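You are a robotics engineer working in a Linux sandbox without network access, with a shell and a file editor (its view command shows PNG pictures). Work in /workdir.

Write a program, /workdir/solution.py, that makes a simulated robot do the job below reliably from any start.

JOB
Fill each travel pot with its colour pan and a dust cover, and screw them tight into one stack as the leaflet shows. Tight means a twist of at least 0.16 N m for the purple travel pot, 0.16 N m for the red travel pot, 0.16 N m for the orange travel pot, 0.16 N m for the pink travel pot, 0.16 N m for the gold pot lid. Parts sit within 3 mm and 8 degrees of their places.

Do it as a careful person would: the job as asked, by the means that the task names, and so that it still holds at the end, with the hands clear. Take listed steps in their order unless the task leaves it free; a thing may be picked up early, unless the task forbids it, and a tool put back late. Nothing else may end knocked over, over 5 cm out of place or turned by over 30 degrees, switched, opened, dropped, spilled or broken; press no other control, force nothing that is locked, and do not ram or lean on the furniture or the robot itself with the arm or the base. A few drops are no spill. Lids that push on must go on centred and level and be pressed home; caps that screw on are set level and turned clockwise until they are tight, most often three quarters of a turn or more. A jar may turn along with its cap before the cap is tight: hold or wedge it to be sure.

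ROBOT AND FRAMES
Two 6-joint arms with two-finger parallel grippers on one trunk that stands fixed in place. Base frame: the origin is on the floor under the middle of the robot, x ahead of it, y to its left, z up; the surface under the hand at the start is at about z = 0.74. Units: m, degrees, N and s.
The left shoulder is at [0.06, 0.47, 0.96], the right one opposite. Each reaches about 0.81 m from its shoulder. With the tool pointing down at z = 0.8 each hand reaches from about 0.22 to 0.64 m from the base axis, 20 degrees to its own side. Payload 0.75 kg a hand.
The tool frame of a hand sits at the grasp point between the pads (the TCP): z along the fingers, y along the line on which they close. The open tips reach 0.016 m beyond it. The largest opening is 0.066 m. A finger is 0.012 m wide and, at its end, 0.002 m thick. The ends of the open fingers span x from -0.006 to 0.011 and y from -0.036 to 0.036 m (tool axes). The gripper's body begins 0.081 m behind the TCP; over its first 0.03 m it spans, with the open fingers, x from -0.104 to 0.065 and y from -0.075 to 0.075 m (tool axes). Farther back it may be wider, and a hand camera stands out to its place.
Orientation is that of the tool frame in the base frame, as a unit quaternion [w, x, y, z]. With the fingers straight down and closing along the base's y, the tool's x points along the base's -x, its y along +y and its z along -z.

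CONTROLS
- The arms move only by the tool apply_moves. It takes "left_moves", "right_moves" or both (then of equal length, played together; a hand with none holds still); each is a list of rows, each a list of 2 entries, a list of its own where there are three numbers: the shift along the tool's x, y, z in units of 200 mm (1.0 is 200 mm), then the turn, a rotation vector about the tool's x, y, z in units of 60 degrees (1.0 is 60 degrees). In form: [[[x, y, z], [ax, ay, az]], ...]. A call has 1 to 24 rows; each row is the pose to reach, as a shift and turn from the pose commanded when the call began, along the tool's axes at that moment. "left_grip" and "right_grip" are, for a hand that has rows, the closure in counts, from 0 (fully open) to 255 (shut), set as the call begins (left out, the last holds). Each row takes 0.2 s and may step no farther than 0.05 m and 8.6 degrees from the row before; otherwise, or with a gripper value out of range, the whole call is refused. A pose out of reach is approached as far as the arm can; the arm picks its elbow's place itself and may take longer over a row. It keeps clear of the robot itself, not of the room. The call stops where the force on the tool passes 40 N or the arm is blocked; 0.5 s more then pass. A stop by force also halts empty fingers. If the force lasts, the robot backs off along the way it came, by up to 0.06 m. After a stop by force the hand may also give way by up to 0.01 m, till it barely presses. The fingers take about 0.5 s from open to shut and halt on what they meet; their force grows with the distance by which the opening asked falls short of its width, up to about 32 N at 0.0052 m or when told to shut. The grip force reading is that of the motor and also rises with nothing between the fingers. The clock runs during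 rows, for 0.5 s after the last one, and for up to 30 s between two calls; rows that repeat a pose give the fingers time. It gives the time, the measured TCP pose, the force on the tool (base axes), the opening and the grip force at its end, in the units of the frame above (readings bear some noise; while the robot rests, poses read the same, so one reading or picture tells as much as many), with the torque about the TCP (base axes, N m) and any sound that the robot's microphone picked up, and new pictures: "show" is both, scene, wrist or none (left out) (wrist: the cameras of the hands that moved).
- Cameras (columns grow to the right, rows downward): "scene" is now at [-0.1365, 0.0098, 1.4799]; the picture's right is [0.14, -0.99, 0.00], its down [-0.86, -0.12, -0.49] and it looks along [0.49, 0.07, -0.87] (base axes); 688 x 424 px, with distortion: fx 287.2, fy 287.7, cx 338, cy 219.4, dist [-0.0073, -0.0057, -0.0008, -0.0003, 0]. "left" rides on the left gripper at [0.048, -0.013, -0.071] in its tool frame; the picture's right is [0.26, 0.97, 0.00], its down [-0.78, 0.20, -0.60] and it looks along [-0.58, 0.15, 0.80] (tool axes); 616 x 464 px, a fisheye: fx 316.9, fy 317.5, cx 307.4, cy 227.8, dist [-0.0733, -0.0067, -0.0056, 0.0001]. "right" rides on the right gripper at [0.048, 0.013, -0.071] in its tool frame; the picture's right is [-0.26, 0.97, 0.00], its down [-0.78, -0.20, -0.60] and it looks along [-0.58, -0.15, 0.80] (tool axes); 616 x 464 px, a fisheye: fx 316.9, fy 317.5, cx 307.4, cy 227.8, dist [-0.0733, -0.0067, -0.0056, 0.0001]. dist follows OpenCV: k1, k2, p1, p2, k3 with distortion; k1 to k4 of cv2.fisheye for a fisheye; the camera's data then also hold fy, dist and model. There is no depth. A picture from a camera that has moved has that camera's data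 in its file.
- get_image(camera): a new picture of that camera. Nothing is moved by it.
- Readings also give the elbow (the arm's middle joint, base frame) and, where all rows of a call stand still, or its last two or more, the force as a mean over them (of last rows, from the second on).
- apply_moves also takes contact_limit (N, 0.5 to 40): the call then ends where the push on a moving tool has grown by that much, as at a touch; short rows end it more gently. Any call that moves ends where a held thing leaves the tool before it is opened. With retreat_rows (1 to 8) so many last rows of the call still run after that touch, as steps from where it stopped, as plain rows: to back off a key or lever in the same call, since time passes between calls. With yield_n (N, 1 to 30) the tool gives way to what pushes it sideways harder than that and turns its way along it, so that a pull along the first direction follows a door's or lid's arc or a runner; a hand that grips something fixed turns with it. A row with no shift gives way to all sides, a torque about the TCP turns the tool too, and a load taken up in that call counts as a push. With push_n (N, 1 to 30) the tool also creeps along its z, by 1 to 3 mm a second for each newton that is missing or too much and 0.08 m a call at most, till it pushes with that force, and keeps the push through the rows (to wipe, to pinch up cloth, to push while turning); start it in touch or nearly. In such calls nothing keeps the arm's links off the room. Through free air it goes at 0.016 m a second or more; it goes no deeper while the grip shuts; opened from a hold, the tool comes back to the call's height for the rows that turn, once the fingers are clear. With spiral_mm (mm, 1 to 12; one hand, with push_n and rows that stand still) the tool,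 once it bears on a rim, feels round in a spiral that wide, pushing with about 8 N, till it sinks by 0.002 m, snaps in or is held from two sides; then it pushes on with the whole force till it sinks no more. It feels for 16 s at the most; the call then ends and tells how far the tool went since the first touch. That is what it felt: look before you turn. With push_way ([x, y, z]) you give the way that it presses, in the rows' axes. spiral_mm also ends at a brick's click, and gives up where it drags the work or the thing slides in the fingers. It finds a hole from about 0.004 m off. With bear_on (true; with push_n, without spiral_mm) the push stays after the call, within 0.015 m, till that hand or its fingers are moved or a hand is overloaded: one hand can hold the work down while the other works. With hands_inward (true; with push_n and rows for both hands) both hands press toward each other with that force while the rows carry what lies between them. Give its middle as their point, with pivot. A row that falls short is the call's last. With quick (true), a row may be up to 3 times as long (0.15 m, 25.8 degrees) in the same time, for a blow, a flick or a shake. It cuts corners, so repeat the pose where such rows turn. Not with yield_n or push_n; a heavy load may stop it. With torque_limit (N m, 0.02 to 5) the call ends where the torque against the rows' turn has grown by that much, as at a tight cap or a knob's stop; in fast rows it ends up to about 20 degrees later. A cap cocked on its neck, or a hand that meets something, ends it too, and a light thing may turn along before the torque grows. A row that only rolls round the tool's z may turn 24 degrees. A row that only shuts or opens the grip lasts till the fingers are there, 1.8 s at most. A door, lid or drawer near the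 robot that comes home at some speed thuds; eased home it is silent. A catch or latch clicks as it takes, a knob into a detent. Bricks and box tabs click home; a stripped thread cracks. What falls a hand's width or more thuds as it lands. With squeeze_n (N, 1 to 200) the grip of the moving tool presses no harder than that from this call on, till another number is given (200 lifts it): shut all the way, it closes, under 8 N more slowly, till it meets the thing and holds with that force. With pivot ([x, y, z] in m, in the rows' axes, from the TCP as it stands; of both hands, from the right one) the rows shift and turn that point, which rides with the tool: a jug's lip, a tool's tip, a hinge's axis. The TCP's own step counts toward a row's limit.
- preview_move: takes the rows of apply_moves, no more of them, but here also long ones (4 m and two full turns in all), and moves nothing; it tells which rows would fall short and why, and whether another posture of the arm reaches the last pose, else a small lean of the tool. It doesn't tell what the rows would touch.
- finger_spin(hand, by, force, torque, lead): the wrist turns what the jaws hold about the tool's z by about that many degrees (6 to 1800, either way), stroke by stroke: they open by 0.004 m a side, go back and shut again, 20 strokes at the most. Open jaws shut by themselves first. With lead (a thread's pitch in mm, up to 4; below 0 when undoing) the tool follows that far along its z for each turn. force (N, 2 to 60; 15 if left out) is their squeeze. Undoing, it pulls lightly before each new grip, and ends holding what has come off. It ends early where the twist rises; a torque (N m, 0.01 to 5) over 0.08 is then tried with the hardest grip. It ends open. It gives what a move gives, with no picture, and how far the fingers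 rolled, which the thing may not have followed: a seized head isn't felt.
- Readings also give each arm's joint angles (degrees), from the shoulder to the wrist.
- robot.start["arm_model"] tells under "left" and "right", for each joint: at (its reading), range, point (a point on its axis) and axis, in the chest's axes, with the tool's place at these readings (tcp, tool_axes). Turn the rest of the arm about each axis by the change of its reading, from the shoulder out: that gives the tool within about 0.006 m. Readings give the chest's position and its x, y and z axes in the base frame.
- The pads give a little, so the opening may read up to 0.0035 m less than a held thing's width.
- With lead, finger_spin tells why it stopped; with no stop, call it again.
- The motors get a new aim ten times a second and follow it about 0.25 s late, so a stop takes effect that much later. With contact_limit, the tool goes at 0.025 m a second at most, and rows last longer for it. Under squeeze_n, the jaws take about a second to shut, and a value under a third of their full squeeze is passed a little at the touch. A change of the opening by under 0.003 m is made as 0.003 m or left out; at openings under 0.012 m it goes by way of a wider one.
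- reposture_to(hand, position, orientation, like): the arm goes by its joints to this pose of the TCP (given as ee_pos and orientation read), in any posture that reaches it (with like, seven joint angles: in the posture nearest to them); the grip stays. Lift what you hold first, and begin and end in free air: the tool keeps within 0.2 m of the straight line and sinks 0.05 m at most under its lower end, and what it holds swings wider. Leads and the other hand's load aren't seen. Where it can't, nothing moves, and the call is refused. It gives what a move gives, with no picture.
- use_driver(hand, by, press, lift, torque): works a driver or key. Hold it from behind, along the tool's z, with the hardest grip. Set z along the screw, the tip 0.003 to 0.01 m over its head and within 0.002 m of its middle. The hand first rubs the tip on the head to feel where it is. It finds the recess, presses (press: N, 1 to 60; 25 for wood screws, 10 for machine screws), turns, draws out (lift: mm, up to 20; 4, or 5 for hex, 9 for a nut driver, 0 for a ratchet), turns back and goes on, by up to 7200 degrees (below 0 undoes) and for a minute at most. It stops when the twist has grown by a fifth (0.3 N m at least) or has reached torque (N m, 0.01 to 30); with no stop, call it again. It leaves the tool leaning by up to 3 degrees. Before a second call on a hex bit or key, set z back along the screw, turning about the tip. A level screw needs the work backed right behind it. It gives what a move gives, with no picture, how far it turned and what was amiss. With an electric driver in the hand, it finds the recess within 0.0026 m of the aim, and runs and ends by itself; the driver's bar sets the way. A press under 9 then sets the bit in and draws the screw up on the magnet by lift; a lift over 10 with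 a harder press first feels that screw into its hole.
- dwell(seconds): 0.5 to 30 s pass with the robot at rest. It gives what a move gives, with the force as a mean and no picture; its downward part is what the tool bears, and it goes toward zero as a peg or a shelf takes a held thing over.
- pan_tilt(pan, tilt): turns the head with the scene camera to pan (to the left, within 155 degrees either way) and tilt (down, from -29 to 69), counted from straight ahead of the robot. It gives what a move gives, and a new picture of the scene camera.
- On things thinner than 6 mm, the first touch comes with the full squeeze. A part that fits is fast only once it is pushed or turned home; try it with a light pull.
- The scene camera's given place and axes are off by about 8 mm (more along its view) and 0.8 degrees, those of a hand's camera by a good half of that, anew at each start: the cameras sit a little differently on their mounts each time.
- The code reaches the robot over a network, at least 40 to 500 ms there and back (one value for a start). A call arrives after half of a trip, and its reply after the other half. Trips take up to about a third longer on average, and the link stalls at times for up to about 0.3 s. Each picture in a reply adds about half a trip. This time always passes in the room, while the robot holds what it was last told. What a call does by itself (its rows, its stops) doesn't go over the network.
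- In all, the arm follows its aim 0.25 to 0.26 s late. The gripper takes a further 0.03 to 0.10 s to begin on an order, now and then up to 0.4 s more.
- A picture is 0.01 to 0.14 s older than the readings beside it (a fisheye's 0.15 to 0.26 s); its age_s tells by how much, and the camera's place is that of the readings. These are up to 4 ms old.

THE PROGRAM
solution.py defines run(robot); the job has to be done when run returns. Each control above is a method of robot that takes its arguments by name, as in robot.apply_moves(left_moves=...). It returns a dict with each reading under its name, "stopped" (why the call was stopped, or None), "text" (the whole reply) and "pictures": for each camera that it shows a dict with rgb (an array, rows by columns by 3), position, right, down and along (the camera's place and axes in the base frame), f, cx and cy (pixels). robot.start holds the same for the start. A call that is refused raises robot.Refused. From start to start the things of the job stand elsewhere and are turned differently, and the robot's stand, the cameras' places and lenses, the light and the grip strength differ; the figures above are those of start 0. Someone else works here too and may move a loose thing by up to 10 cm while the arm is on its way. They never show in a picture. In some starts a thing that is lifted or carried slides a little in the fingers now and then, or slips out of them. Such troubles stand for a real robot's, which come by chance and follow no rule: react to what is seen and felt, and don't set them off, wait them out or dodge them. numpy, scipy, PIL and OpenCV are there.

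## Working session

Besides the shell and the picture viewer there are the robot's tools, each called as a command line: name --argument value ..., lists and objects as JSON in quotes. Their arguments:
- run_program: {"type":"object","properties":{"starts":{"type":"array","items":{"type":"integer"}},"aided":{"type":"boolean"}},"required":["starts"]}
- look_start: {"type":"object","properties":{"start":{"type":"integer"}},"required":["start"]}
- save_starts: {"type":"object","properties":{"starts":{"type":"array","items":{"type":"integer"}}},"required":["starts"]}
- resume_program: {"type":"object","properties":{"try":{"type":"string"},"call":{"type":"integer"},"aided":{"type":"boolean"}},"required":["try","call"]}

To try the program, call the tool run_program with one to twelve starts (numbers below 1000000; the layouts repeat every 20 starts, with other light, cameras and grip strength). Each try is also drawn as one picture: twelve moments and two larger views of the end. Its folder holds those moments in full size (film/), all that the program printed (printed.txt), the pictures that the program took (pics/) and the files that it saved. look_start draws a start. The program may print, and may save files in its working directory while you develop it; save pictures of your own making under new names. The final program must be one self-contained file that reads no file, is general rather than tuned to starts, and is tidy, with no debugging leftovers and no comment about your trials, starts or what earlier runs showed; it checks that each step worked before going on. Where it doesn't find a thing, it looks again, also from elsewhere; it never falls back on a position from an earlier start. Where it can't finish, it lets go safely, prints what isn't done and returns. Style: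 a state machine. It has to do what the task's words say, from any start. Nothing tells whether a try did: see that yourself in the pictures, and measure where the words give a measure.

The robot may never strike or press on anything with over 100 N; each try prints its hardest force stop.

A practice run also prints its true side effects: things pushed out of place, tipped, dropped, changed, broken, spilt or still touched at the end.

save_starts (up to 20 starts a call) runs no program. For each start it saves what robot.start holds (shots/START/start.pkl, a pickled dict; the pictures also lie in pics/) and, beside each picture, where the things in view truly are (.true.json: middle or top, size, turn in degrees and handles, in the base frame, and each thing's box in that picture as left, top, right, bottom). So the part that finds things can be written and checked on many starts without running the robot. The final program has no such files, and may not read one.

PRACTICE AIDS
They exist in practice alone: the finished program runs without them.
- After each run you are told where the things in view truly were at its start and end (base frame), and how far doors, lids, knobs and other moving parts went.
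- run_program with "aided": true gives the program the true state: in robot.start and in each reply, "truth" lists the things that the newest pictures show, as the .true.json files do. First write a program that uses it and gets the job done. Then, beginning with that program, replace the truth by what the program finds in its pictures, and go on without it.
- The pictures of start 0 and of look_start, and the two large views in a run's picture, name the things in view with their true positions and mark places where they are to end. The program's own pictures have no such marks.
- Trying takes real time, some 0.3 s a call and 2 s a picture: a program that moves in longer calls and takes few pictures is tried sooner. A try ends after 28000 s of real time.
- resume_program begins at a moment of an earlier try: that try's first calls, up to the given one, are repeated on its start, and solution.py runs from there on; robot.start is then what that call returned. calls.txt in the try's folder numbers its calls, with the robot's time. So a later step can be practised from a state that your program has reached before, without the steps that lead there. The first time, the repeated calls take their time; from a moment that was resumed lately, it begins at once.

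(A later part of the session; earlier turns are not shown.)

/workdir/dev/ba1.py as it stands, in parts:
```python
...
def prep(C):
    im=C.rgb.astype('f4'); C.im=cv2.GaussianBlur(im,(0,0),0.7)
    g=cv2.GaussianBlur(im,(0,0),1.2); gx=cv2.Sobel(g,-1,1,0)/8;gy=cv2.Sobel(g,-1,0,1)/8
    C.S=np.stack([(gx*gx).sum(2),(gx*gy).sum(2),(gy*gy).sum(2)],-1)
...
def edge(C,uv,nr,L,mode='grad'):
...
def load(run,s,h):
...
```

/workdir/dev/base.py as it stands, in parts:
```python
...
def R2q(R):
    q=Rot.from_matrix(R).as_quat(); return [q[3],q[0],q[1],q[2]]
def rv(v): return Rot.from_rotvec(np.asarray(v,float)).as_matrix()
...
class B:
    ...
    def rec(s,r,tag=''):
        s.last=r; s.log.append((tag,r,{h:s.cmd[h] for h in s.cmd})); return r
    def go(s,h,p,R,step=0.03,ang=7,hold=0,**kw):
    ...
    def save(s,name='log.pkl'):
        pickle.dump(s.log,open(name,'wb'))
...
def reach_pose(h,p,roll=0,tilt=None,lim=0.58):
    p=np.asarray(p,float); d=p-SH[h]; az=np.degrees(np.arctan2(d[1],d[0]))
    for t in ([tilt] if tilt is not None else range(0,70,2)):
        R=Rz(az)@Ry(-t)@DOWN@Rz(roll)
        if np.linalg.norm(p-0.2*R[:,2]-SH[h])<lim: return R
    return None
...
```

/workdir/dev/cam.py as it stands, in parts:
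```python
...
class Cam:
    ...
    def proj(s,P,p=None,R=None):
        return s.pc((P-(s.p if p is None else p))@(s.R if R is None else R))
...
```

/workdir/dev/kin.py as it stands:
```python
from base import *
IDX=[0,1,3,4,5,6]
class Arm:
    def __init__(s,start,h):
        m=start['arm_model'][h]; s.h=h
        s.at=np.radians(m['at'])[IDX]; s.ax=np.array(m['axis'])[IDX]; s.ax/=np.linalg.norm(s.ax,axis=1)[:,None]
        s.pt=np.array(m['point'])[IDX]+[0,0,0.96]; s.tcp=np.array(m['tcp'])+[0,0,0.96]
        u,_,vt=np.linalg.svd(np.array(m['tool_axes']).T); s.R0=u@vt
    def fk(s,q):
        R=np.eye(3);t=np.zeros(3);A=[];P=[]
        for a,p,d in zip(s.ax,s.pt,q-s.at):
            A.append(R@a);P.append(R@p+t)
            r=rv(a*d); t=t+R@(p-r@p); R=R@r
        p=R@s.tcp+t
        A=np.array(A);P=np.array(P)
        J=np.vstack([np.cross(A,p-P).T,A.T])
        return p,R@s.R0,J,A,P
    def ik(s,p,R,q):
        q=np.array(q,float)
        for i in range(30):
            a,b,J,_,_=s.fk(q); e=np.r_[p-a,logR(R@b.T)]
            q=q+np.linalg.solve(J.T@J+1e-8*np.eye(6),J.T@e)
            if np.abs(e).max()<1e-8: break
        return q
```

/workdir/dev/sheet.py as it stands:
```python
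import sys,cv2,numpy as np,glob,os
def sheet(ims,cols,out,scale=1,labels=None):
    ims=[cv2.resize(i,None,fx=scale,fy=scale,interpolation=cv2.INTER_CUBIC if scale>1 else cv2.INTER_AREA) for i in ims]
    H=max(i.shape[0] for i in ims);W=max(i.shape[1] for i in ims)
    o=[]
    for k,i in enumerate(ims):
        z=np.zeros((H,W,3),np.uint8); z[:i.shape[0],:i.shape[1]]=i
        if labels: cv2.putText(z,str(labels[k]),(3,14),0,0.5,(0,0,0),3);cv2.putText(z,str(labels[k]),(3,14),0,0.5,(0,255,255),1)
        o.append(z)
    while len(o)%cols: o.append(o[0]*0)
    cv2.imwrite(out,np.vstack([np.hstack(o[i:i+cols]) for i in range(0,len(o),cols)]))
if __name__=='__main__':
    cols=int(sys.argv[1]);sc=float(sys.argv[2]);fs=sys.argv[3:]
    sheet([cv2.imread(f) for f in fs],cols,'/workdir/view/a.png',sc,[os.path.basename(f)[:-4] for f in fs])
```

View /workdir/runs/010_start1/film.png

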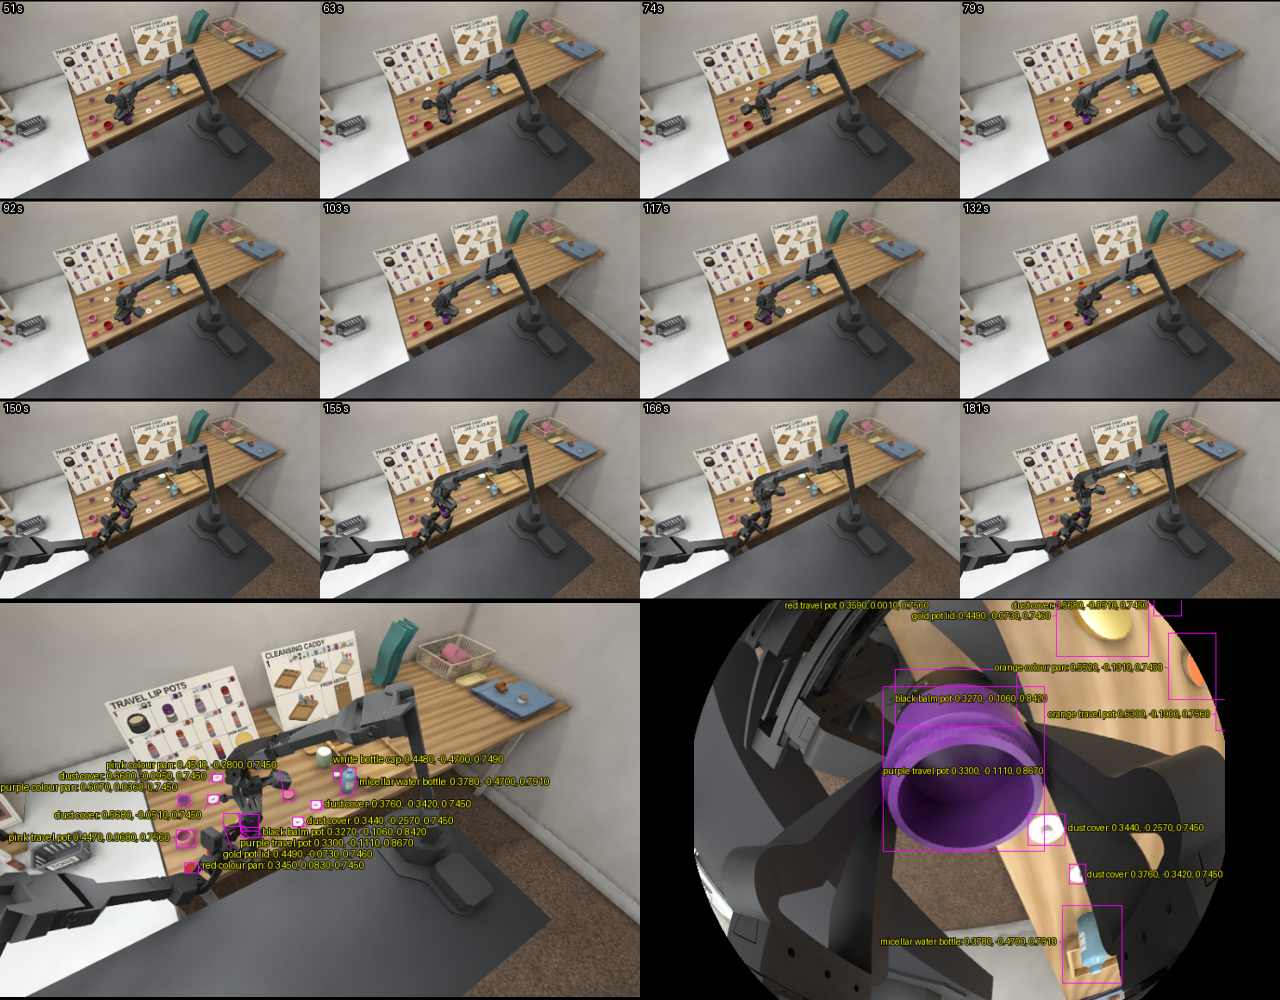

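```bash
cd /workdir; cat > dev/ba3.py <<'EOF'
import sys; sys.path.insert(0,'dev')
from kin import *
rows=pickle.load(open('dev/ba2.pkl','rb'))
W=np.array([1/0.0003]*3+[1/0.0015]*3)
def grav(i):
    ax,P=i['ax'],i['P']; z=i['R'][:,2]
    ms=[(1,1.4,(P[1]+P[2])/2),(2,1.0,(P[2]+P[4])/2),(4,0.4,P[4]+0.05*z),(5,0.7,i['t']-0.11*z-0.015*i['R'][:,0])]
    return np.array([sum(np.cross(c-P[j],[0,0,-9.8*m])@ax[j] for k,m,c in ms if k>=j) for j in range(6)])
def fit(terms,shared=False):
    tot=[];X=[]
    for k,info in rows.items():
        if len(info)<8: continue
        Js=[]
        for i in info:
            cols=[i['Jc'],i['Jm']]
            if 'g' in terms: cols.append(i['Jc']*grav(i))
            if 'b' in terms:
                lag=np.degrees(i['qc']-i['q'])-np.array([0,-1.2,-0.4,0,0,0]); cols.append(i['Jc']*np.clip(lag/np.array([.15,.6,.35,.15,.2,.15]),-1,1))
            if 's' in terms: cols.append(i['Jc']*(i['q']-np.mean([j['q'] for j in info],0)))
            if 'l' in terms: cols.append(np.vstack([np.c_[i['P'][2]-i['P'][1],i['P'][4]-i['P'][2],np.eye(3)],np.zeros((3,5))]))
            Js.append(np.hstack(cols)*W[:,None])
        J=np.vstack(Js);e=np.concatenate([i['e']*W for i in info])
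        pr=np.r_[[1/0.04]*6,[1/0.004]*3,[1/0.01]*3,[1/0.005]*6*('g' in terms),[1/0.003]*6*('b' in terms),[1/0.01]*6*('s' in terms),[1/0.004]*5*('l' in terms)]
        H=J.T@J+np.diag(pr**2); x=np.linalg.solve(H,J.T@e)
        # leave one out
        r=[]
        for n in range(len(info)):
            m=np.ones(len(e),bool);m[6*n:6*n+6]=False
            xx=np.linalg.solve(J[m].T@J[m]+np.diag(pr**2),J[m].T@e[m]); r.append((e-J@xx)[~m]/W)
        tot+=r; X.append(x)
    tot=np.array(tot);X=np.array(X)
    print(terms,'LOO median pos',np.round(np.median(abs(tot[:,:3]),0)*1000,2),'rot',np.round(np.degrees(np.median(abs(tot[:,3:]),0)),3),'rms',np.round(tot[:,:3].std(0)*1000,2))
    if terms: print('   mean',np.round(np.degrees(X[:,12:].mean(0)),2),'\n   std ',np.round(np.degrees(X[:,12:].std(0)),2))
    return X
X=fit('')
print(np.round(np.degrees(X[:,:6]),1)); print(np.round(X[:,6:9].mean(0)*1000,1),np.round(X[:,6:9].std(0)*1000,1),np.round(np.degrees(X[:,9:].std(0)),2))
for t in ('g','b','s','l','gb','gbs'): fit(t)
EOF
python3 dev/ba3.py
```

```text
 LOO median pos [0.43 0.43 0.29] rot [0.085 0.09  0.04 ] rms [1.15 1.05 0.7 ]
[[ 0.4  0.2 -0.8 -1.3  1.2  2.8]
 [-0.3 -0.5  1.1  1.  -1.4 -0.6]
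 [-1.8 -1.6  1.6  5.7 -1.7 -0.3]
 [-1.7 -0.7  0.8  4.2  0.4  0.5]
 [ 0.1 -1.4  2.1  1.  -2.4  1.7]
 [-0.1  0.1 -0.4  0.2  0.5  2.5]
 [ 0.5 -0.9  1.3 -0.2 -1.7 -0.7]
 [ 0.2  1.2 -1.5 -1.5  1.4 -0.3]
 [ 1.  -0.9  2.5 -1.1 -3.3  2.6]
 [ 1.5  1.4 -1.4 -5.   0.7  2.2]
 [-0.1  0.4 -0.5  0.2  0.4 -1.1]
 [ 2.4  0.7 -0.7 -6.4 -0.2 -0.6]
 [-0.8 -2.3  1.8  3.2 -1.6 -0.5]
 [-0.2 -0.3  0.6  0.7 -0.9 -4.2]
 [ 0.   0.1  0.  -0.4  0.2 -1.5]
 [-0.3 -0.3  0.5  0.9 -0.6 -2.6]
 [-0.7 -0.5  0.5  1.5  0.2 -0.9]
 [ 1.3  0.5 -0.5 -3.4 -0.1  0.7]
 [ 0.1  0.6 -0.3 -1.   0.1  3. ]
 [ 0.8  1.3 -1.6 -2.7  1.3 -1.7]
 [ 0.1  0.1  0.4 -0.3 -0.4 -0.9]
 [-0.  -0.  -0.2  0.5  0.3  2. ]]
[-1.  -0.  -0.4] [3.2 3.  4.5] [0.23 0.31 0.13]
g LOO median pos [0.4  0.4  0.32] rot [0.092 0.086 0.041] rms [1.09 1.01 0.83]
   mean [ 0.   -0.03  0.19  0.02 -0.03  0.  ] 
   std  [0.   0.05 0.26 0.06 0.42 0.01]
b LOO median pos [0.41 0.44 0.3 ] rot [0.087 0.094 0.046] rms [1.16 1.14 0.79]
   mean [-0.   -0.06 -0.03  0.03 -0.02 -0.  ] 
   std  [0.08 0.16 0.05 0.06 0.06 0.05]
s LOO median pos [0.42 0.41 0.32] rot [0.096 0.098 0.044] rms [1. 1. 1.]
   mean [-0.03 -0.13 -0.11 -0.03 -0.06  0.  ] 
   std  [0.36 0.39 0.38 0.33 0.38 0.03]
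l LOO median pos [0.35 0.33 0.27] rot [0.081 0.096 0.04 ] rms [0.82 0.81 0.66]
   mean [-0.08 -0.04 -0.01  0.03 -0.08] 
   std  [0.14 0.21 0.19 0.18 0.17]
gb LOO median pos [0.39 0.41 0.29] rot [0.094 0.092 0.048] rms [1.11 1.1  0.85]
   mean [ 0.   -0.03  0.19  0.02 -0.05  0.   -0.   -0.01 -0.02  0.03 -0.01  0.  ] 
   std  [0.   0.06 0.28 0.08 0.43 0.01 0.09 0.08 0.07 0.06 0.06 0.05]
gbs LOO median pos [0.4  0.35 0.31] rot [0.094 0.096 0.061] rms [1.   1.01 0.96]
   mean [ 0.   -0.05  0.13  0.04 -0.05  0.   -0.01 -0.03 -0.02  0.02 -0.02  0.    0.06  0.12 -0.13 -0.   -0.03 -0.  ] 
   std  [0.   0.1  0.2  0.06 0.27 0.01 0.11 0.12 0.08 0.06 0.06 0.05 0.51 0.37 0.55 0.26 0.45 0.02]
```

```bash
cd /workdir; python3 - <<'EOF'
import sys; sys.path.insert(0,'dev')
import pickle,cv2
from sheet import sheet
L=pickle.load(open('runs/009_start3/log.pkl','rb'))
ims=[cv2.cvtColor(r['pictures']['right']['rgb'],cv2.COLOR_RGB2BGR) for t,r,c in L if 'right' in r.get('pictures',{})]
sheet([ims[i] for i in (0,1,2,4,11,13)],3,'view/a.png',0.85)
EOF
```

```text
(no output)
```

View /workdir/view/a.png

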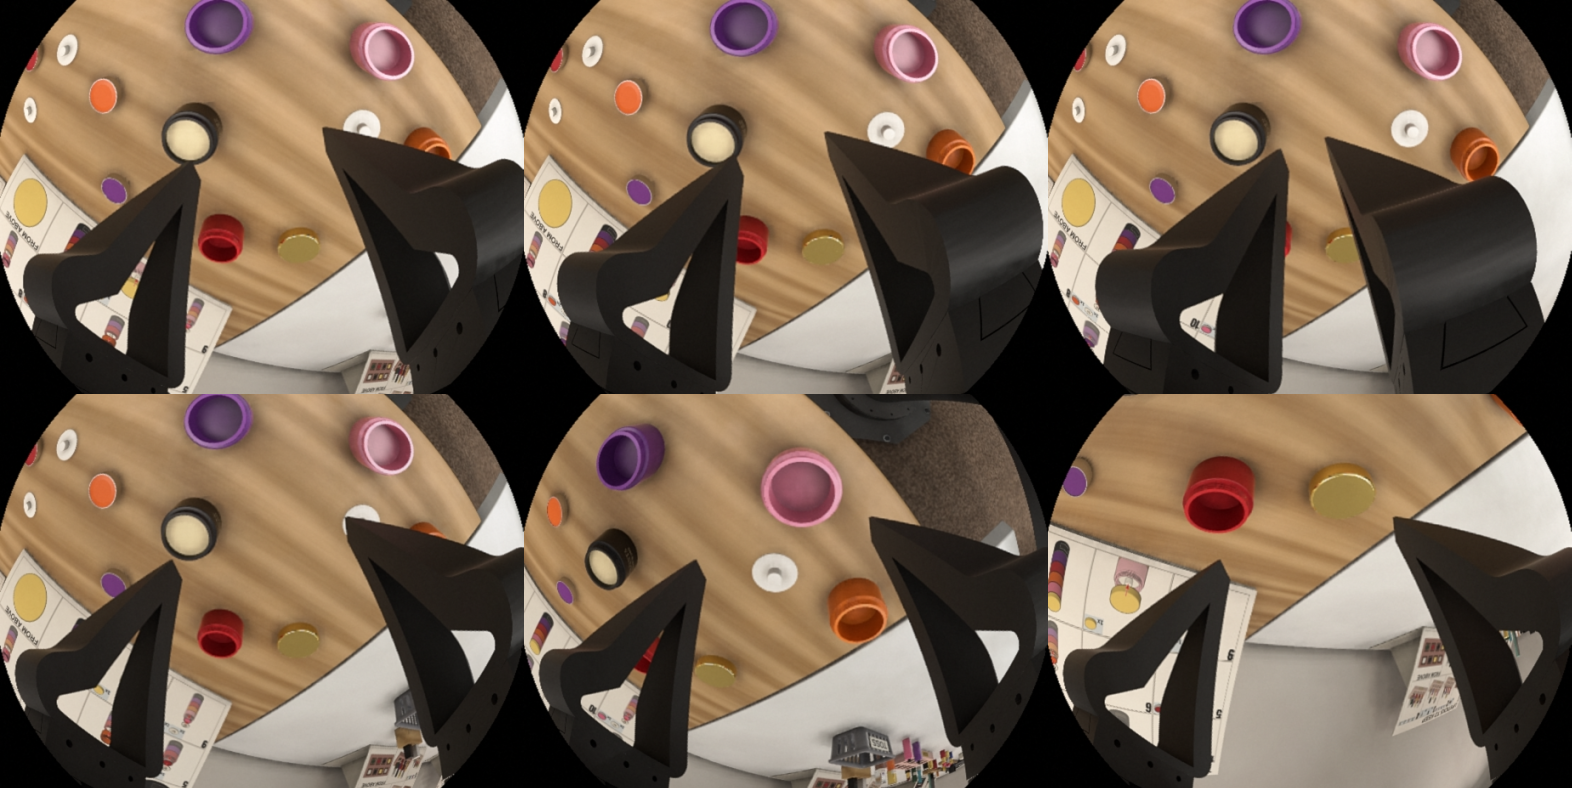

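```bash
cd /workdir; python3 - <<'EOF'
import sys; sys.path.insert(0,'dev')
import pickle,cv2,numpy as np
from sheet import sheet
L=pickle.load(open('runs/009_start3/log.pkl','rb'))
o=[]
for h in ('right','left'):
    ims=[cv2.cvtColor(r['pictures'][h]['rgb'],cv2.COLOR_RGB2BGR) for t,r,c in L if h in r.get('pictures',{}) and r[h+'_gripper_width']>0.065]
    m=np.median(ims,0); m=(255*(m/255)**0.55).astype('u1')
    m=cv2.resize(m[110:400,60:560],None,fx=2.6,fy=2.6,interpolation=cv2.INTER_CUBIC)
    for u in range(100,560,50): cv2.putText(m,str(u),(int((u-60+.5)*2.6)-12,12),0,0.45,(0,0,255)); cv2.line(m,(int((u-60+.5)*2.6),14),(int((u-60+.5)*2.6),24),(0,0,255))
    for v in range(150,400,50): cv2.putText(m,str(v),(0,int((v-110+.5)*2.6)+4),0,0.45,(0,0,255)); cv2.line(m,(28,int((v-110+.5)*2.6)),(40,int((v-110+.5)*2.6)),(0,0,255))
    o.append(m)
cv2.imwrite('view/a.png',np.vstack(o))
EOF
```

```text
(no output)
```

View /workdir/view/a.png

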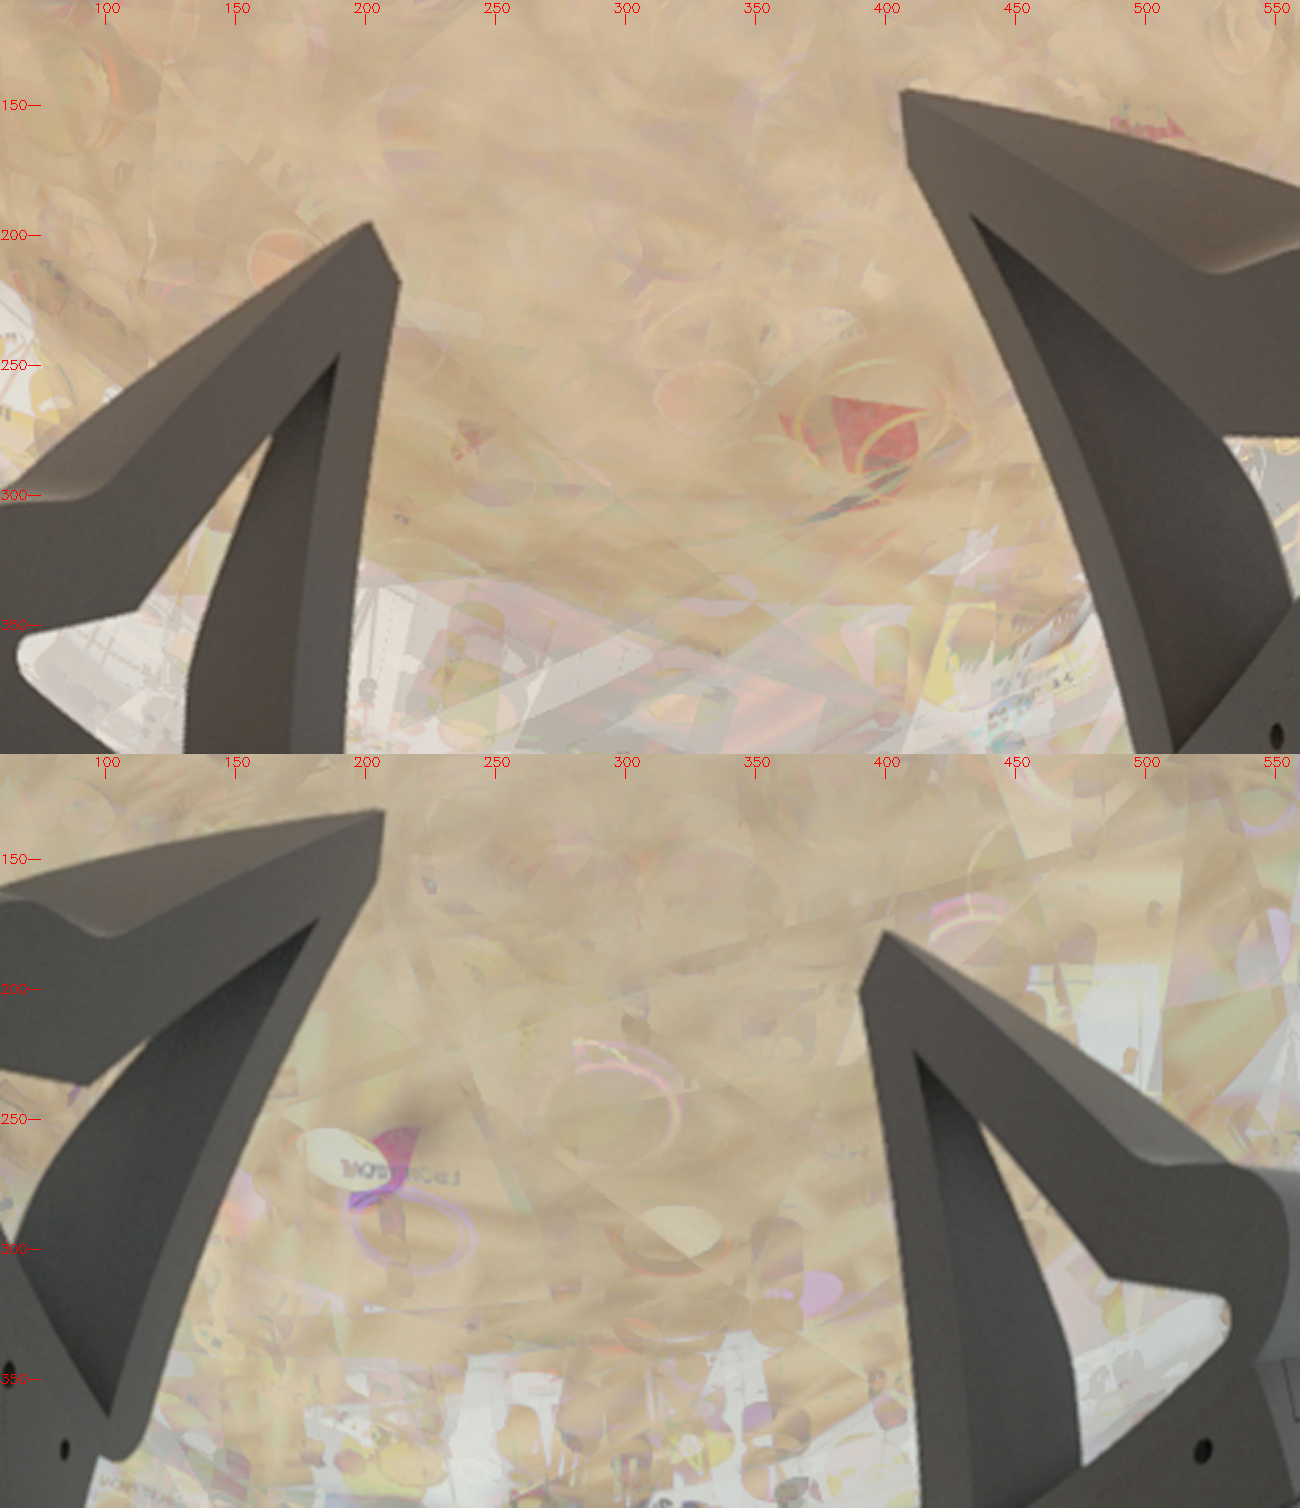

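```bash
cd /workdir; cat > dev/fing.py <<'EOF'
import sys; sys.path.insert(0,'dev')
from ba1 import *
rows=pickle.load(open('dev/ba2.pkl','rb'))
MOUNT={'right':(np.array([0.0481,0.0127,-0.0711]),np.array([[-0.2555,-0.776,-0.5767],[0.9668,-0.2052,-0.1524],[0,-0.5965,0.8026]])),
       'left':(np.array([0.0481,-0.0127,-0.071]),np.array([[0.2565,-0.7757,-0.5767],[0.9665,0.2059,0.153],[0,-0.5966,0.8025]]))}
W=np.array([1/0.0005]*3+[1/0.002]*3)
post={}
for k,info in rows.items():
    if len(info)<8 or k[0] in (0,5): continue
    J=np.vstack([np.hstack([i['Jm'],i['Jc'],np.vstack([np.c_[i['P'][2]-i['P'][1],i['P'][4]-i['P'][2],np.eye(3)],np.zeros((3,5))])])*W[:,None] for i in info]);e=np.concatenate([i['e']*W for i in info])
    pr=np.r_[[1/0.004]*3,[1/0.007]*3,[1/0.04]*6,[1/0.003]*5]
    Cv=np.linalg.inv(J.T@J+np.diag(pr**2)); x=Cv@J.T@e; post[k]=(x[:6],Cv[:6,:6])
# lines: two end points each (x, y beyond the inner face, z)
G=np.array([[[-0.006,0,0.013],[-0.020,0,-0.045]],[[0.005,0,0.016],[-0.004,0,0.016]],[[0.007,0.002,0.014],[0.016,0.010,-0.020]]])
def pts(G,w,n=(14,5,12)):
    P=[];T=[]
    for s in (-1,1):
        for g,m in zip(G,n):
            a,b=(g+[0,w/2,0])*[1,s,1]; t=np.linspace(0,1,m)[:,None]; P.append(a+t*(b-a)); T.append(np.tile((b-a)/np.linalg.norm(b-a),(m,1)))
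    return np.vstack(P),np.vstack(T)
def pose(h,m): return MOUNT[h][0]+m[:3],rv(m[3:])@MOUNT[h][1]
def meas(C,h,m,w,G,L):
    P,T=pts(G,w); p,R=pose(h,m); uv=C.proj(P,p,R); t=C.proj(P+T*1e-4,p,R)-uv; t/=np.linalg.norm(t,axis=1)[:,None]; nr=np.c_[-t[:,1],t[:,0]]
    off,s=edge(C,uv,nr,L); return uv+nr*off[:,None],nr,s>15
V={}
for k in post:
    s,h=k; L=pickle.load(open(f'runs/009_start{s}/log.pkl','rb')); V[k]=[]
    for t,r,c in L:
        if t=='finger' and h in r['pictures'] and r[h+'_gripper_width']>0.03:
            C=Cam(r['pictures'][h]);C.c=C.c+[0.9,0.3];prep(C);del C.S;C.w=r[h+'_gripper_width'];V[k].append(C)
M={k:post[k][0].copy() for k in post}; keys=list(post)
for it,L in enumerate((14,10,6,4,3,3)):
    O={k:[meas(C,k[1],M[k],C.w,G,L) for C in V[k]] for k in keys}
    G0=G.copy()
    def res(k,m,G): return np.concatenate([((C.proj(pts(G,C.w)[0],*pose(k[1],m))-o[0])*o[1]).sum(1)*o[2] for C,o in zip(V[k],O[k])])
    for gi in range(3):
        n=18+6*len(keys);H=np.zeros((n,n));b=np.zeros(n);rs=[]
        for i,k in enumerate(keys):
            r=res(k,M[k],G); J=np.array([(res(k,M[k],G+1e-6*e.reshape(G.shape))-r)/1e-6 for e in np.eye(18)]+[(res(k,M[k]+1e-6*e,G)-r)/1e-6 for e in np.eye(6)]).T
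            w=1/(1+(r/(L/6))**2)/1.0**2; idx=np.r_[np.arange(18),18+6*i+np.arange(6)]
            H[np.ix_(idx,idx)]+=J.T@(J*w[:,None]);b[idx]+=J.T@(w*r);rs.append(r)
            I=np.linalg.inv(post[k][1]); j=idx[18:]; H[np.ix_(j,j)]+=I; b[j]+=I@(M[k]-post[k][0])
        H[:18,:18]+=np.eye(18)/0.002**2; b[:18]+=(G-G0).ravel()/0.002**2
        d=-np.linalg.solve(H,b); G=G+d[:18].reshape(G.shape)
        for i,k in enumerate(keys): M[k]+=d[18+6*i:24+6*i]
    print(L,'med',np.median(abs(np.concatenate(rs))),np.percentile(abs(np.concatenate(rs)),90))
print(np.round(G*1000,2).reshape(3,6),[C.w for C in V[keys[0]]])
D=np.array([M[k]-post[k][0] for k in keys]); print('diff mm',np.round(D[:,:3].std(0)*1000,2),'sd BA',np.round(np.sqrt(np.diag(post[keys[0]][1]))*1000,2)); A=np.array([M[k] for k in keys]); print('mount mean',A.mean(0)*1000,'sd',A.std(0)*1000)
ims=[]
for k in keys[:2]:
    for C in V[k][1:]:
        im=cv2.cvtColor(C.rgb,cv2.COLOR_RGB2BGR); im=cv2.resize(im,None,fx=1.6,fy=1.6)
        for u in C.proj(pts(G,C.w)[0],*pose(k[1],M[k])): cv2.circle(im,tuple(np.round((u+.5)*1.6-.5).astype(int)),1,(0,255,0),-1)
        ims.append(im[150:650,100:900])
from sheet import sheet; sheet(ims,2,'view/a.png')
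pickle.dump((G,M),open('dev/fing.pkl','wb'))
EOF
python3 dev/fing.py
```

```text
14 med 0.35559317824738146 4.073284082765733
10 med 0.30372154979735355 3.4322528927797804
6 med 0.2388476999925476 1.5636482450426679
4 med 0.18075675403693328 0.6751136312967368
3 med 0.15765200629966086 0.47111229260319115
3 med 0.14842204839958928 0.4587758889739932
[[ -2.14   0.09  13.22 -27.22   7.09 -56.93]
 [  4.98  -0.14  15.1   -4.19   0.13  14.78]
 [  8.83   3.4   12.27  15.36  17.46 -20.13]] [0.049, 0.033, 0.0656]
diff mm [0.38 0.34 1.68] sd BA [0.19 0.37 0.79 0.65 0.65 6.87]
mount mean [-0.7528  0.0446 -1.5849 -5.9867 -2.1473 -0.0809] sd [3.1142 3.308  3.3271 4.2049 4.5847 4.7612]
```

View /workdir/view/a.png

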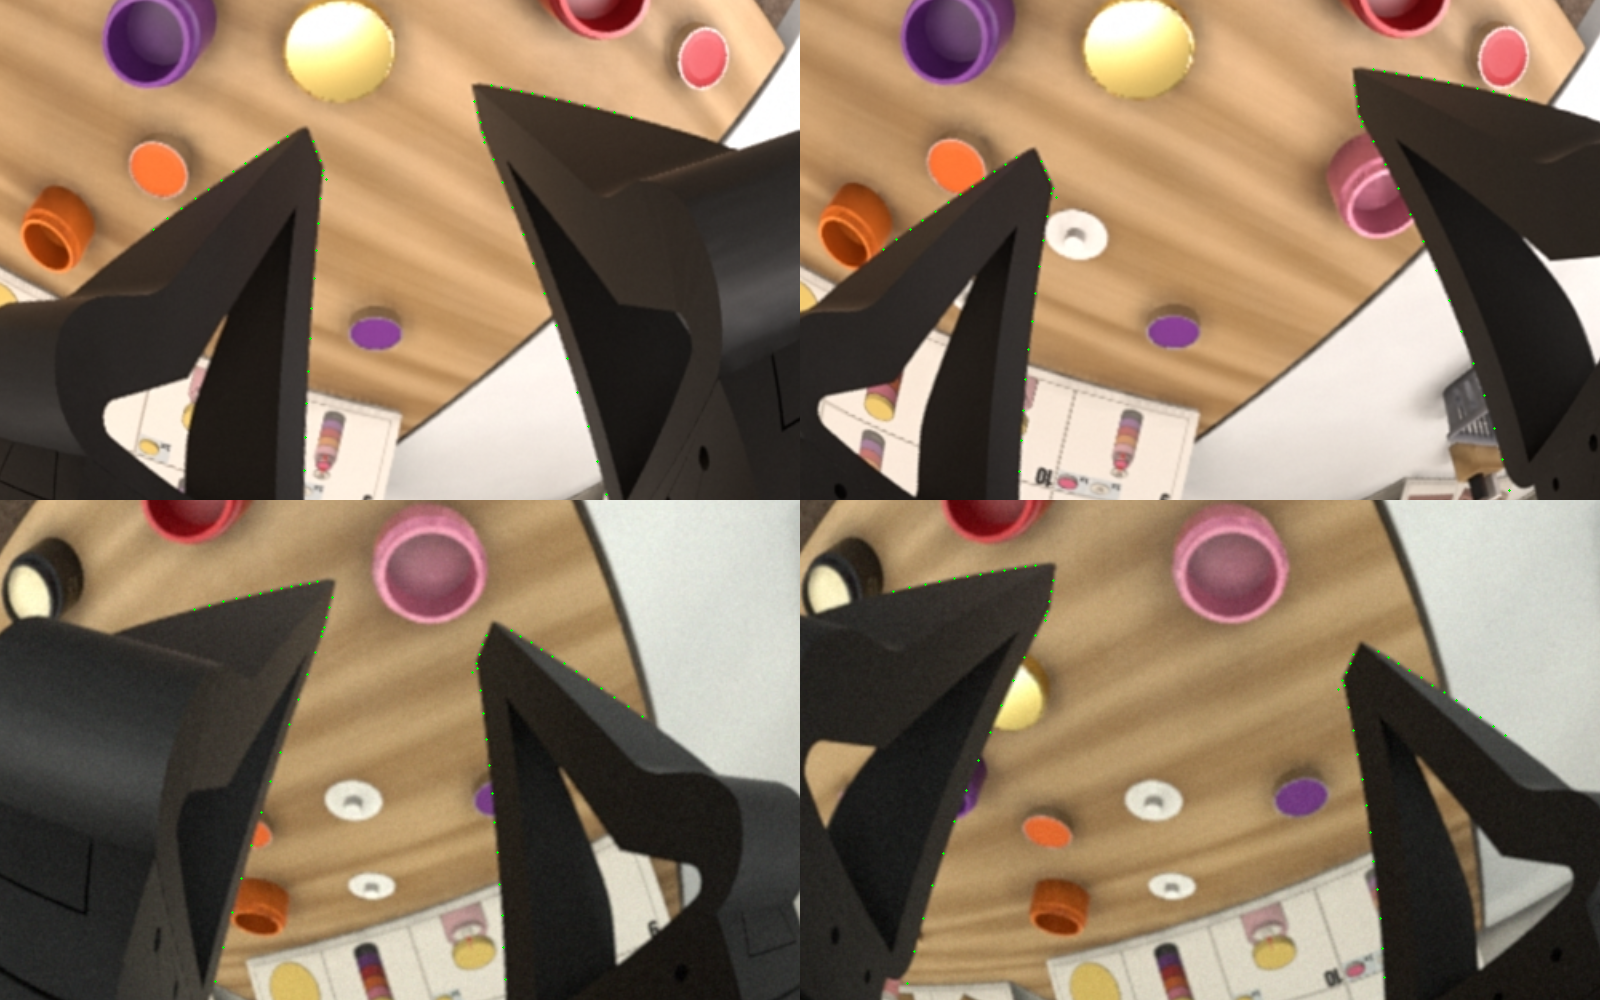

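```bash
cd /workdir; cat > dev/e8.py <<'EOF'
def run(robot):
    b=B(robot); rng=np.random.default_rng(1)
    park={'left':[0.25,0.40,1.02],'right':[0.25,-0.40,1.02]}
    for h in park:
        R=reach_pose(h,park[h]); b.cmd[h]=(np.array(park[h]),R); b.rec(robot.reposture_to(hand=h,position=park[h],orientation=R2q(R)),'rep')
    for h,sg in (('right',-1),('left',1)):
        for p,t in (([0.32,sg*0.25,0.93],0),([0.45,sg*0.25,0.93],0),([0.40,sg*0.08,0.86],0),([0.50,sg*0.10,0.86],0),([0.54,sg*0.03,0.86],25),([0.40,-sg*0.1,0.88],50),([0.40,-sg*0.1,0.90],88),([0.36,0,0.92],0)):
            p=np.array(p); R=reach_pose(h,p,0,t,0.62)
            b.go(h,p,R); b.log[-1]=('far',)+b.log[-1][1:]
            for k in range(6):
                d=rng.normal(size=3); d*=0.016/np.linalg.norm(d); w=rng.normal(size=3)*0.02
                if k%2==0: d0,w0=d,w
                else: d,w=-d0,-w0
                b.go(h,p+d,R@rv(w),step=(0.004,0.01,0.04)[k//2],hold=k//2%2); b.log[-1]=(h,)+b.log[-1][1:]
        b.go(h,park[h],reach_pose(h,park[h]))
    b.log=[(t,{k:v for k,v in r.items() if k not in('pictures','truth')},c) for t,r,c in b.log]
    b.save()
    print(robot.start['arm_model']['right'])
EOF
cat dev/base.py dev/e8.py > solution.py
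```

```text
(no output)
```

run_program --starts '[1,2,3,4]' --aided true

```text
start 1: the program ran to its end; ended at 171 s after 116 calls; force stops 2, the hardest at 46 N; side effects: stack foot is still touched; picture: runs/011_start1/film.png
truly, at the start (base frame, m): black balm pot middle [0.333, -0.113, 0.756], turned 122.0 degrees; purple colour pan middle [0.607, 0.036, 0.745], turned -15.0 degrees; dust cover middle [0.66, -0.095, 0.745], turned 35.0 degrees; red colour pan middle [0.345, 0.083, 0.745], turned -162.0 degrees; dust cover middle [0.568, -0.051, 0.745], turned -90.0 degrees; orange colour pan middle [0.552, -0.131, 0.745], turned -5.0 degrees; dust cover middle [0.376, -0.342, 0.745], turned -83.0 degrees; pink colour pan middle [0.454, -0.28, 0.745], turned 142.0 degrees; dust cover middle [0.344, -0.257, 0.745], turned 16.0 degrees; purple travel pot middle [0.475, -0.154, 0.756], turned -106.0 degrees; red travel pot middle [0.359, 0.001, 0.756], turned 175.0 degrees; orange travel pot middle [0.63, -0.19, 0.756], turned -85.0 degrees; pink travel pot middle [0.447, 0.068, 0.756], turned 173.0 degrees; gold pot lid middle [0.449, -0.073, 0.746], turned -124.0 degrees; micellar water bottle middle [0.378, -0.47, 0.791], turned -90.0 degrees; white bottle cap middle [0.448, -0.47, 0.749], turned -90.0 degrees
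truly, at the end (base frame, m): black balm pot middle [0.319, -0.136, 0.756], turned 117.0 degrees; purple colour pan middle [0.607, 0.036, 0.745], turned -15.0 degrees; dust cover middle [0.66, -0.095, 0.745], turned 35.0 degrees; red colour pan middle [0.345, 0.083, 0.745], turned -162.0 degrees; dust cover middle [0.568, -0.051, 0.745], turned -90.0 degrees; orange colour pan middle [0.552, -0.131, 0.745], turned -5.0 degrees; dust cover middle [0.376, -0.342, 0.745], turned -83.0 degrees; pink colour pan middle [0.454, -0.28, 0.745], turned 142.0 degrees; dust cover middle [0.344, -0.257, 0.745], turned 16.0 degrees; purple travel pot middle [0.475, -0.154, 0.756], turned -106.0 degrees; red travel pot middle [0.359, 0.001, 0.756], turned 175.0 degrees; orange travel pot middle [0.63, -0.19, 0.756], turned -85.0 degrees; pink travel pot middle [0.447, 0.068, 0.756], turned 173.0 degrees; gold pot lid middle [0.449, -0.073, 0.746], turned -124.0 degrees; toss basket middle [0.558, 0.385, 0.768], turned -90.0 degrees; pink lip cream middle [0.513, 0.505, 0.773], turned -98.0 degrees
STOP stopped in row 11 (right hand): the force on the tool passed its limit at 46 N (the readings are from after the stop); the commanded pose is now the measured one
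STOP stopped in row 12 (left hand): the force on the tool passed its limit at 43 N (the readings are from after the stop); the commanded pose is now the measured one
{'at': [34.46, 3.6, 0.0, 86.29, -0.1, 90.96, 34.39], 'range': [[-175.0, 175.0], [-104.0, 70.0], [0.0, 0.0], [2.0, 178.0], [-175.0, 175.0], [-105.0, 126.0], [-175.0, 175.0]], 'point': [[0.06, -0.47, -0.048], [0.06, -0.47, 0.0], [0.06, -0.47, 0.0], [0.1245, -0.4257, 0.2957], [0.2895, -0.3126, 0.2961], [0.3719, -0.256, 0.2963], [0.3707, -0.257, 0.1915]], 'axis': [[0.0, 0.0, 1.0], [-0.5658, 0.8246, 0.0], [0.0, 0.0, 0.0], [-0.5658, 0.8246, 0.0], [0.8246, 0.5658, 0.002], [-0.5658, 0.8246, -0.0017], [-0.0112, -0.0098, -0.9999]], 'slides': [False, False, False, False, False, False, False], 'tcp': [0.3697, -0.2579, 0.0965], 'tool_axes': [[-0.9999, -0.0004, 0.0105], [-0.0005, 1.0, -0.0098], [-0.0105, -0.0098, -0.9999]]}

start 2: the program ran to its end; ended at 200 s after 118 calls; force stops 1, the hardest at 40 N; side effects: none; picture: runs/011_start2/film.png
truly, at the start (base frame, m): black balm pot middle [0.527, -0.206, 0.756], turned 162.0 degrees; purple colour pan middle [0.48, 0.055, 0.745], turned 74.0 degrees; dust cover middle [0.416, 0.056, 0.745], turned 34.0 degrees; red colour pan middle [0.304, 0.079, 0.745], turned 124.0 degrees; dust cover middle [0.571, -0.033, 0.745], turned -93.0 degrees; orange colour pan middle [0.363, -0.187, 0.745], turned 141.0 degrees; dust cover middle [0.364, -0.264, 0.745], turned -1.0 degrees; pink colour pan middle [0.48, -0.081, 0.745], turned 73.0 degrees; dust cover middle [0.486, -0.012, 0.745], turned 145.0 degrees; purple travel pot middle [0.346, -0.089, 0.756], turned -2.0 degrees; red travel pot middle [0.471, 0.219, 0.756], turned -118.0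 degrees; orange travel pot middle [0.569, 0.17, 0.756], turned -58.0 degrees; pink travel pot middle [0.371, 0.207, 0.756], turned 70.0 degrees; gold pot lid middle [0.462, 0.132, 0.746], turned -130.0 degrees; micellar water bottle middle [0.328, -0.32, 0.791], turned -90.0 degrees; white bottle cap middle [0.398, -0.32, 0.749], turned -90.0 degrees
truly, at the end (base frame, m): black balm pot middle [0.527, -0.206, 0.756], turned 162.0 degrees; purple colour pan middle [0.48, 0.055, 0.745], turned 74.0 degrees; dust cover middle [0.416, 0.056, 0.745], turned 34.0 degrees; red colour pan middle [0.304, 0.079, 0.745], turned 124.0 degrees; dust cover middle [0.571, -0.033, 0.745], turned -93.0 degrees; orange colour pan middle [0.363, -0.187, 0.745], turned 141.0 degrees; dust cover middle [0.364, -0.264, 0.745], turned -1.0 degrees; dust cover middle [0.486, -0.012, 0.745], turned 145.0 degrees; purple travel pot middle [0.346, -0.089, 0.756], turned -2.0 degrees; red travel pot middle [0.471, 0.219, 0.756], turned -118.0 degrees; orange travel pot middle [0.569, 0.17, 0.756], turned -58.0 degrees; pink travel pot middle [0.371, 0.207, 0.756], turned 70.0 degrees; gold pot lid middle [0.462, 0.132, 0.746], turned -130.0 degrees; toss basket middle [0.508, 0.535, 0.768], turned -90.0 degrees; pink lip cream middle [0.463, 0.655, 0.773], turned -98.0 degrees; brown lip cream middle [0.538, 0.655, 0.789], turned -83.0 degrees
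STOP stopped in row 3 (right hand): the force on the tool passed its limit at 40 N (the readings are from after the stop); the commanded pose is now the measured one
STOP stopped in row 1 (left hand): the arm was blocked; the commanded pose is now the measured one
{'at': [38.77, -0.36, 0.0, 98.6, -0.08, 82.46, 38.53], 'range': [[-175.0, 175.0], [-104.0, 70.0], [0.0, 0.0], [2.0, 178.0], [-175.0, 175.0], [-105.0, 126.0], [-175.0, 175.0]], 'point': [[0.06, -0.47, -0.0481], [0.06, -0.47, 0.0], [0.06, -0.47, 0.0], [0.105, -0.4339, 0.3004], [0.2593, -0.31, 0.2717], [0.3365, -0.248, 0.2573], [0.3355, -0.2489, 0.1526]], 'axis': [[0.0, 0.0, 1.0], [-0.6261, 0.7797, 0.0], [0.0, 0.0, 0.0], [-0.6261, 0.7797, 0.0], [0.7716, 0.6197, -0.1434], [-0.6263, 0.7796, -0.0014], [-0.0088, -0.0088, -0.9999]], 'slides': [False, False, False, False, False, False, False], 'tcp': [0.3348, -0.2497, 0.0576], 'tool_axes': [[-1.0, -0.0035, 0.008], [-0.0035, 1.0, -0.0088], [-0.008, -0.0088, -0.9999]]}

start 3: the program ran to its end; ended at 196 s after 116 calls; force stops 2, the hardest at 43 N; side effects: stack purple is still touched; stack pink is still touched; picture: runs/011_start3/film.png
truly, at the start (base frame, m): black balm pot middle [0.492, -0.104, 0.756], turned -143.0 degrees; purple colour pan middle [0.606, -0.157, 0.745], turned 73.0 degrees; dust cover middle [0.58, -0.336, 0.745], turned -105.0 degrees; red colour pan middle [0.506, -0.354, 0.745], turned -25.0 degrees; dust cover middle [0.392, -0.396, 0.745], turned 26.0 degrees; orange colour pan middle [0.505, -0.204, 0.745], turned -151.0 degrees; dust cover middle [0.404, 0.02, 0.745], turned 11.0 degrees; pink colour pan middle [0.317, -0.165, 0.745], turned -23.0 degrees; dust cover middle [0.481, -0.286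, 0.745], turned 149.0 degrees; purple travel pot middle [0.397, -0.133, 0.756], turned 12.0 degrees; red travel pot middle [0.588, -0.022, 0.756], turned 122.0 degrees; orange travel pot middle [0.376, 0.09, 0.756], turned -80.0 degrees; pink travel pot middle [0.336, -0.019, 0.756], turned -1.0 degrees; gold pot lid middle [0.553, 0.062, 0.746], turned 9.0 degrees; micellar water bottle middle [0.378, -0.47, 0.791], turned -90.0 degrees; white bottle cap middle [0.448, -0.47, 0.749], turned -90.0 degrees
truly, at the end (base frame, m): black balm pot middle [0.492, -0.104, 0.756], turned -143.0 degrees; purple colour pan middle [0.606, -0.157, 0.745], turned 73.0 degrees; dust cover middle [0.58, -0.336, 0.745], turned -105.0 degrees; red colour pan middle [0.506, -0.354, 0.745], turned -25.0 degrees; dust cover middle [0.392, -0.396, 0.745], turned 26.0 degrees; orange colour pan middle [0.505, -0.204, 0.745], turned -151.0 degrees; dust cover middle [0.404, 0.02, 0.745], turned 11.0 degrees; pink colour pan middle [0.317, -0.165, 0.745], turned -23.0 degrees; dust cover middle [0.481, -0.286, 0.745], turned 149.0 degrees; purple travel pot middle [0.405, -0.139, 0.756], turned 17.0 degrees; red travel pot middle [0.588, -0.022, 0.756], turned 122.0 degrees; orange travel pot middle [0.38, 0.095, 0.756], turned -67.0 degrees; pink travel pot middle [0.316, -0.03, 0.756], turned 10.0 degrees; gold pot lid middle [0.553, 0.062, 0.746], turned 9.0 degrees; toss basket middle [0.558, 0.385, 0.768], turned -90.0 degrees; leaflet middle [0.79, -0.151, 0.873], turned -101.0 degrees
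STOP stopped in row 10 (right hand): the force on the tool passed its limit at 42 N (the readings are from after the stop); the commanded pose is now the measured one
STOP stopped in row 12 (left hand): the force on the tool passed its limit at 43 N (the readings are from after the stop); the commanded pose is now the measured one
{'at': [39.38, 2.06, 0.0, 94.4, -0.03, 84.32, 39.11], 'range': [[-175.0, 175.0], [-104.0, 70.0], [0.0, 0.0], [2.0, 178.0], [-175.0, 175.0], [-105.0, 126.0], [-175.0, 175.0]], 'point': [[0.06, -0.47, -0.048], [0.06, -0.47, 0.0], [0.06, -0.47, 0.0], [0.1143, -0.4254, 0.2977], [0.268, -0.2993, 0.2752], [0.3448, -0.2363, 0.2639], [0.3437, -0.2372, 0.1592]], 'axis': [[0.0, 0.0, 1.0], [-0.6344, 0.773, 0.0], [0.0, 0.0, 0.0], [-0.6344, 0.773, 0.0], [0.7681, 0.6304, -0.1125], [-0.6345, 0.773, -0.0005], [-0.0102, -0.009, -0.9999]], 'slides': [False, False, False, False, False, False, False], 'tcp': [0.3428, -0.2381, 0.0642], 'tool_axes': [[-0.9999, -0.0038, 0.0094], [-0.0039, 1.0, -0.009], [-0.0094, -0.009, -0.9999]]}

start 4: the program ran to its end; ended at 171 s after 116 calls; force stops 1, the hardest at 47 N; side effects: stack orange pan is still touched; picture: runs/011_start4/film.png
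truly, at the start (base frame, m): black balm pot middle [0.491, -0.159, 0.756], turned 6.0 degrees; purple colour pan middle [0.356, -0.276, 0.745], turned 111.0 degrees; dust cover middle [0.471, -0.064, 0.745], turned -139.0 degrees; red colour pan middle [0.342, 0.077, 0.745], turned 115.0 degrees; dust cover middle [0.371, -0.071, 0.745], turned 166.0 degrees; orange colour pan middle [0.4, 0.166, 0.745], turned 105.0 degrees; dust cover middle [0.561, -0.126, 0.745], turned 149.0 degrees; pink colour pan middle [0.304, -0.149, 0.745], turned -99.0 degrees; dust cover middle [0.376, -0.175, 0.745], turned 67.0 degrees; purple travel pot middle [0.319, 0.189, 0.756], turned 2.0 degrees; red travel pot middle [0.471, 0.089, 0.756], turned -134.0 degrees; orange travel pot middle [0.579, 0.012, 0.756], turned 72.0 degrees; pink travel pot middle [0.583, 0.133, 0.756], turned 144.0 degrees; gold pot lid middle [0.504, 0.184, 0.746], turned -8.0 degrees; micellar water bottle middle [0.328, -0.37, 0.791], turned -90.0 degrees; white bottle cap middle [0.398, -0.37, 0.749], turned -90.0 degrees
truly, at the end (base frame, m): black balm pot middle [0.491, -0.159, 0.756], turned 6.0 degrees; purple colour pan middle [0.356, -0.276, 0.745], turned 111.0 degrees; dust cover middle [0.471, -0.064, 0.745], turned -139.0 degrees; red colour pan middle [0.342, 0.077, 0.745], turned 115.0 degrees; dust cover middle [0.371, -0.071, 0.745], turned 166.0 degrees; orange colour pan middle [0.399, 0.168, 0.748], turned 105.0 degrees; dust cover middle [0.561, -0.126, 0.745], turned 149.0 degrees; pink colour pan middle [0.304, -0.149, 0.745], turned -99.0 degrees; dust cover middle [0.376, -0.175, 0.745], turned 67.0 degrees; purple travel pot middle [0.32, 0.194, 0.756], turned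 6.0 degrees; red travel pot middle [0.471, 0.089, 0.756], turned -134.0 degrees; orange travel pot middle [0.579, 0.012, 0.756], turned 72.0 degrees; pink travel pot middle [0.583, 0.133, 0.756], turned 144.0 degrees; gold pot lid middle [0.504, 0.184, 0.746], turned -8.0 degrees; micellar water bottle middle [0.328, -0.37, 0.791], turned -90.0 degrees; white bottle cap middle [0.398, -0.37, 0.749], turned -90.0 degrees
STOP stopped in row 12 (left hand): the force on the tool passed its limit at 47 N (the readings are from after the stop); the commanded pose is now the measured one
{'at': [51.4, 13.18, 0.0, 80.79, 0.1, 86.77, 51.16], 'range': [[-175.0, 175.0], [-104.0, 70.0], [0.0, 0.0], [2.0, 178.0], [-175.0, 175.0], [-105.0, 126.0], [-175.0, 175.0]], 'point': [[0.06, -0.47, -0.048], [0.06, -0.47, 0.0], [0.06, -0.47, 0.0], [0.1389, -0.3712, 0.2785], [0.2633, -0.2153, 0.2647], [0.3256, -0.1373, 0.2577], [0.3246, -0.1383, 0.153]], 'axis': [[0.0, 0.0, 1.0], [-0.7815, 0.6239, 0.0], [0.0, 0.0, 0.0], [-0.7815, 0.6239, 0.0], [0.6224, 0.7796, -0.0692], [-0.7814, 0.624, 0.0018], [-0.0095, -0.009, -0.9999]], 'slides': [False, False, False, False, False, False, False], 'tcp': [0.3238, -0.1391, 0.058], 'tool_axes': [[-1.0, -0.0032, 0.0087], [-0.0033, 1.0, -0.009], [-0.0087, -0.009, -0.9999]]}
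```

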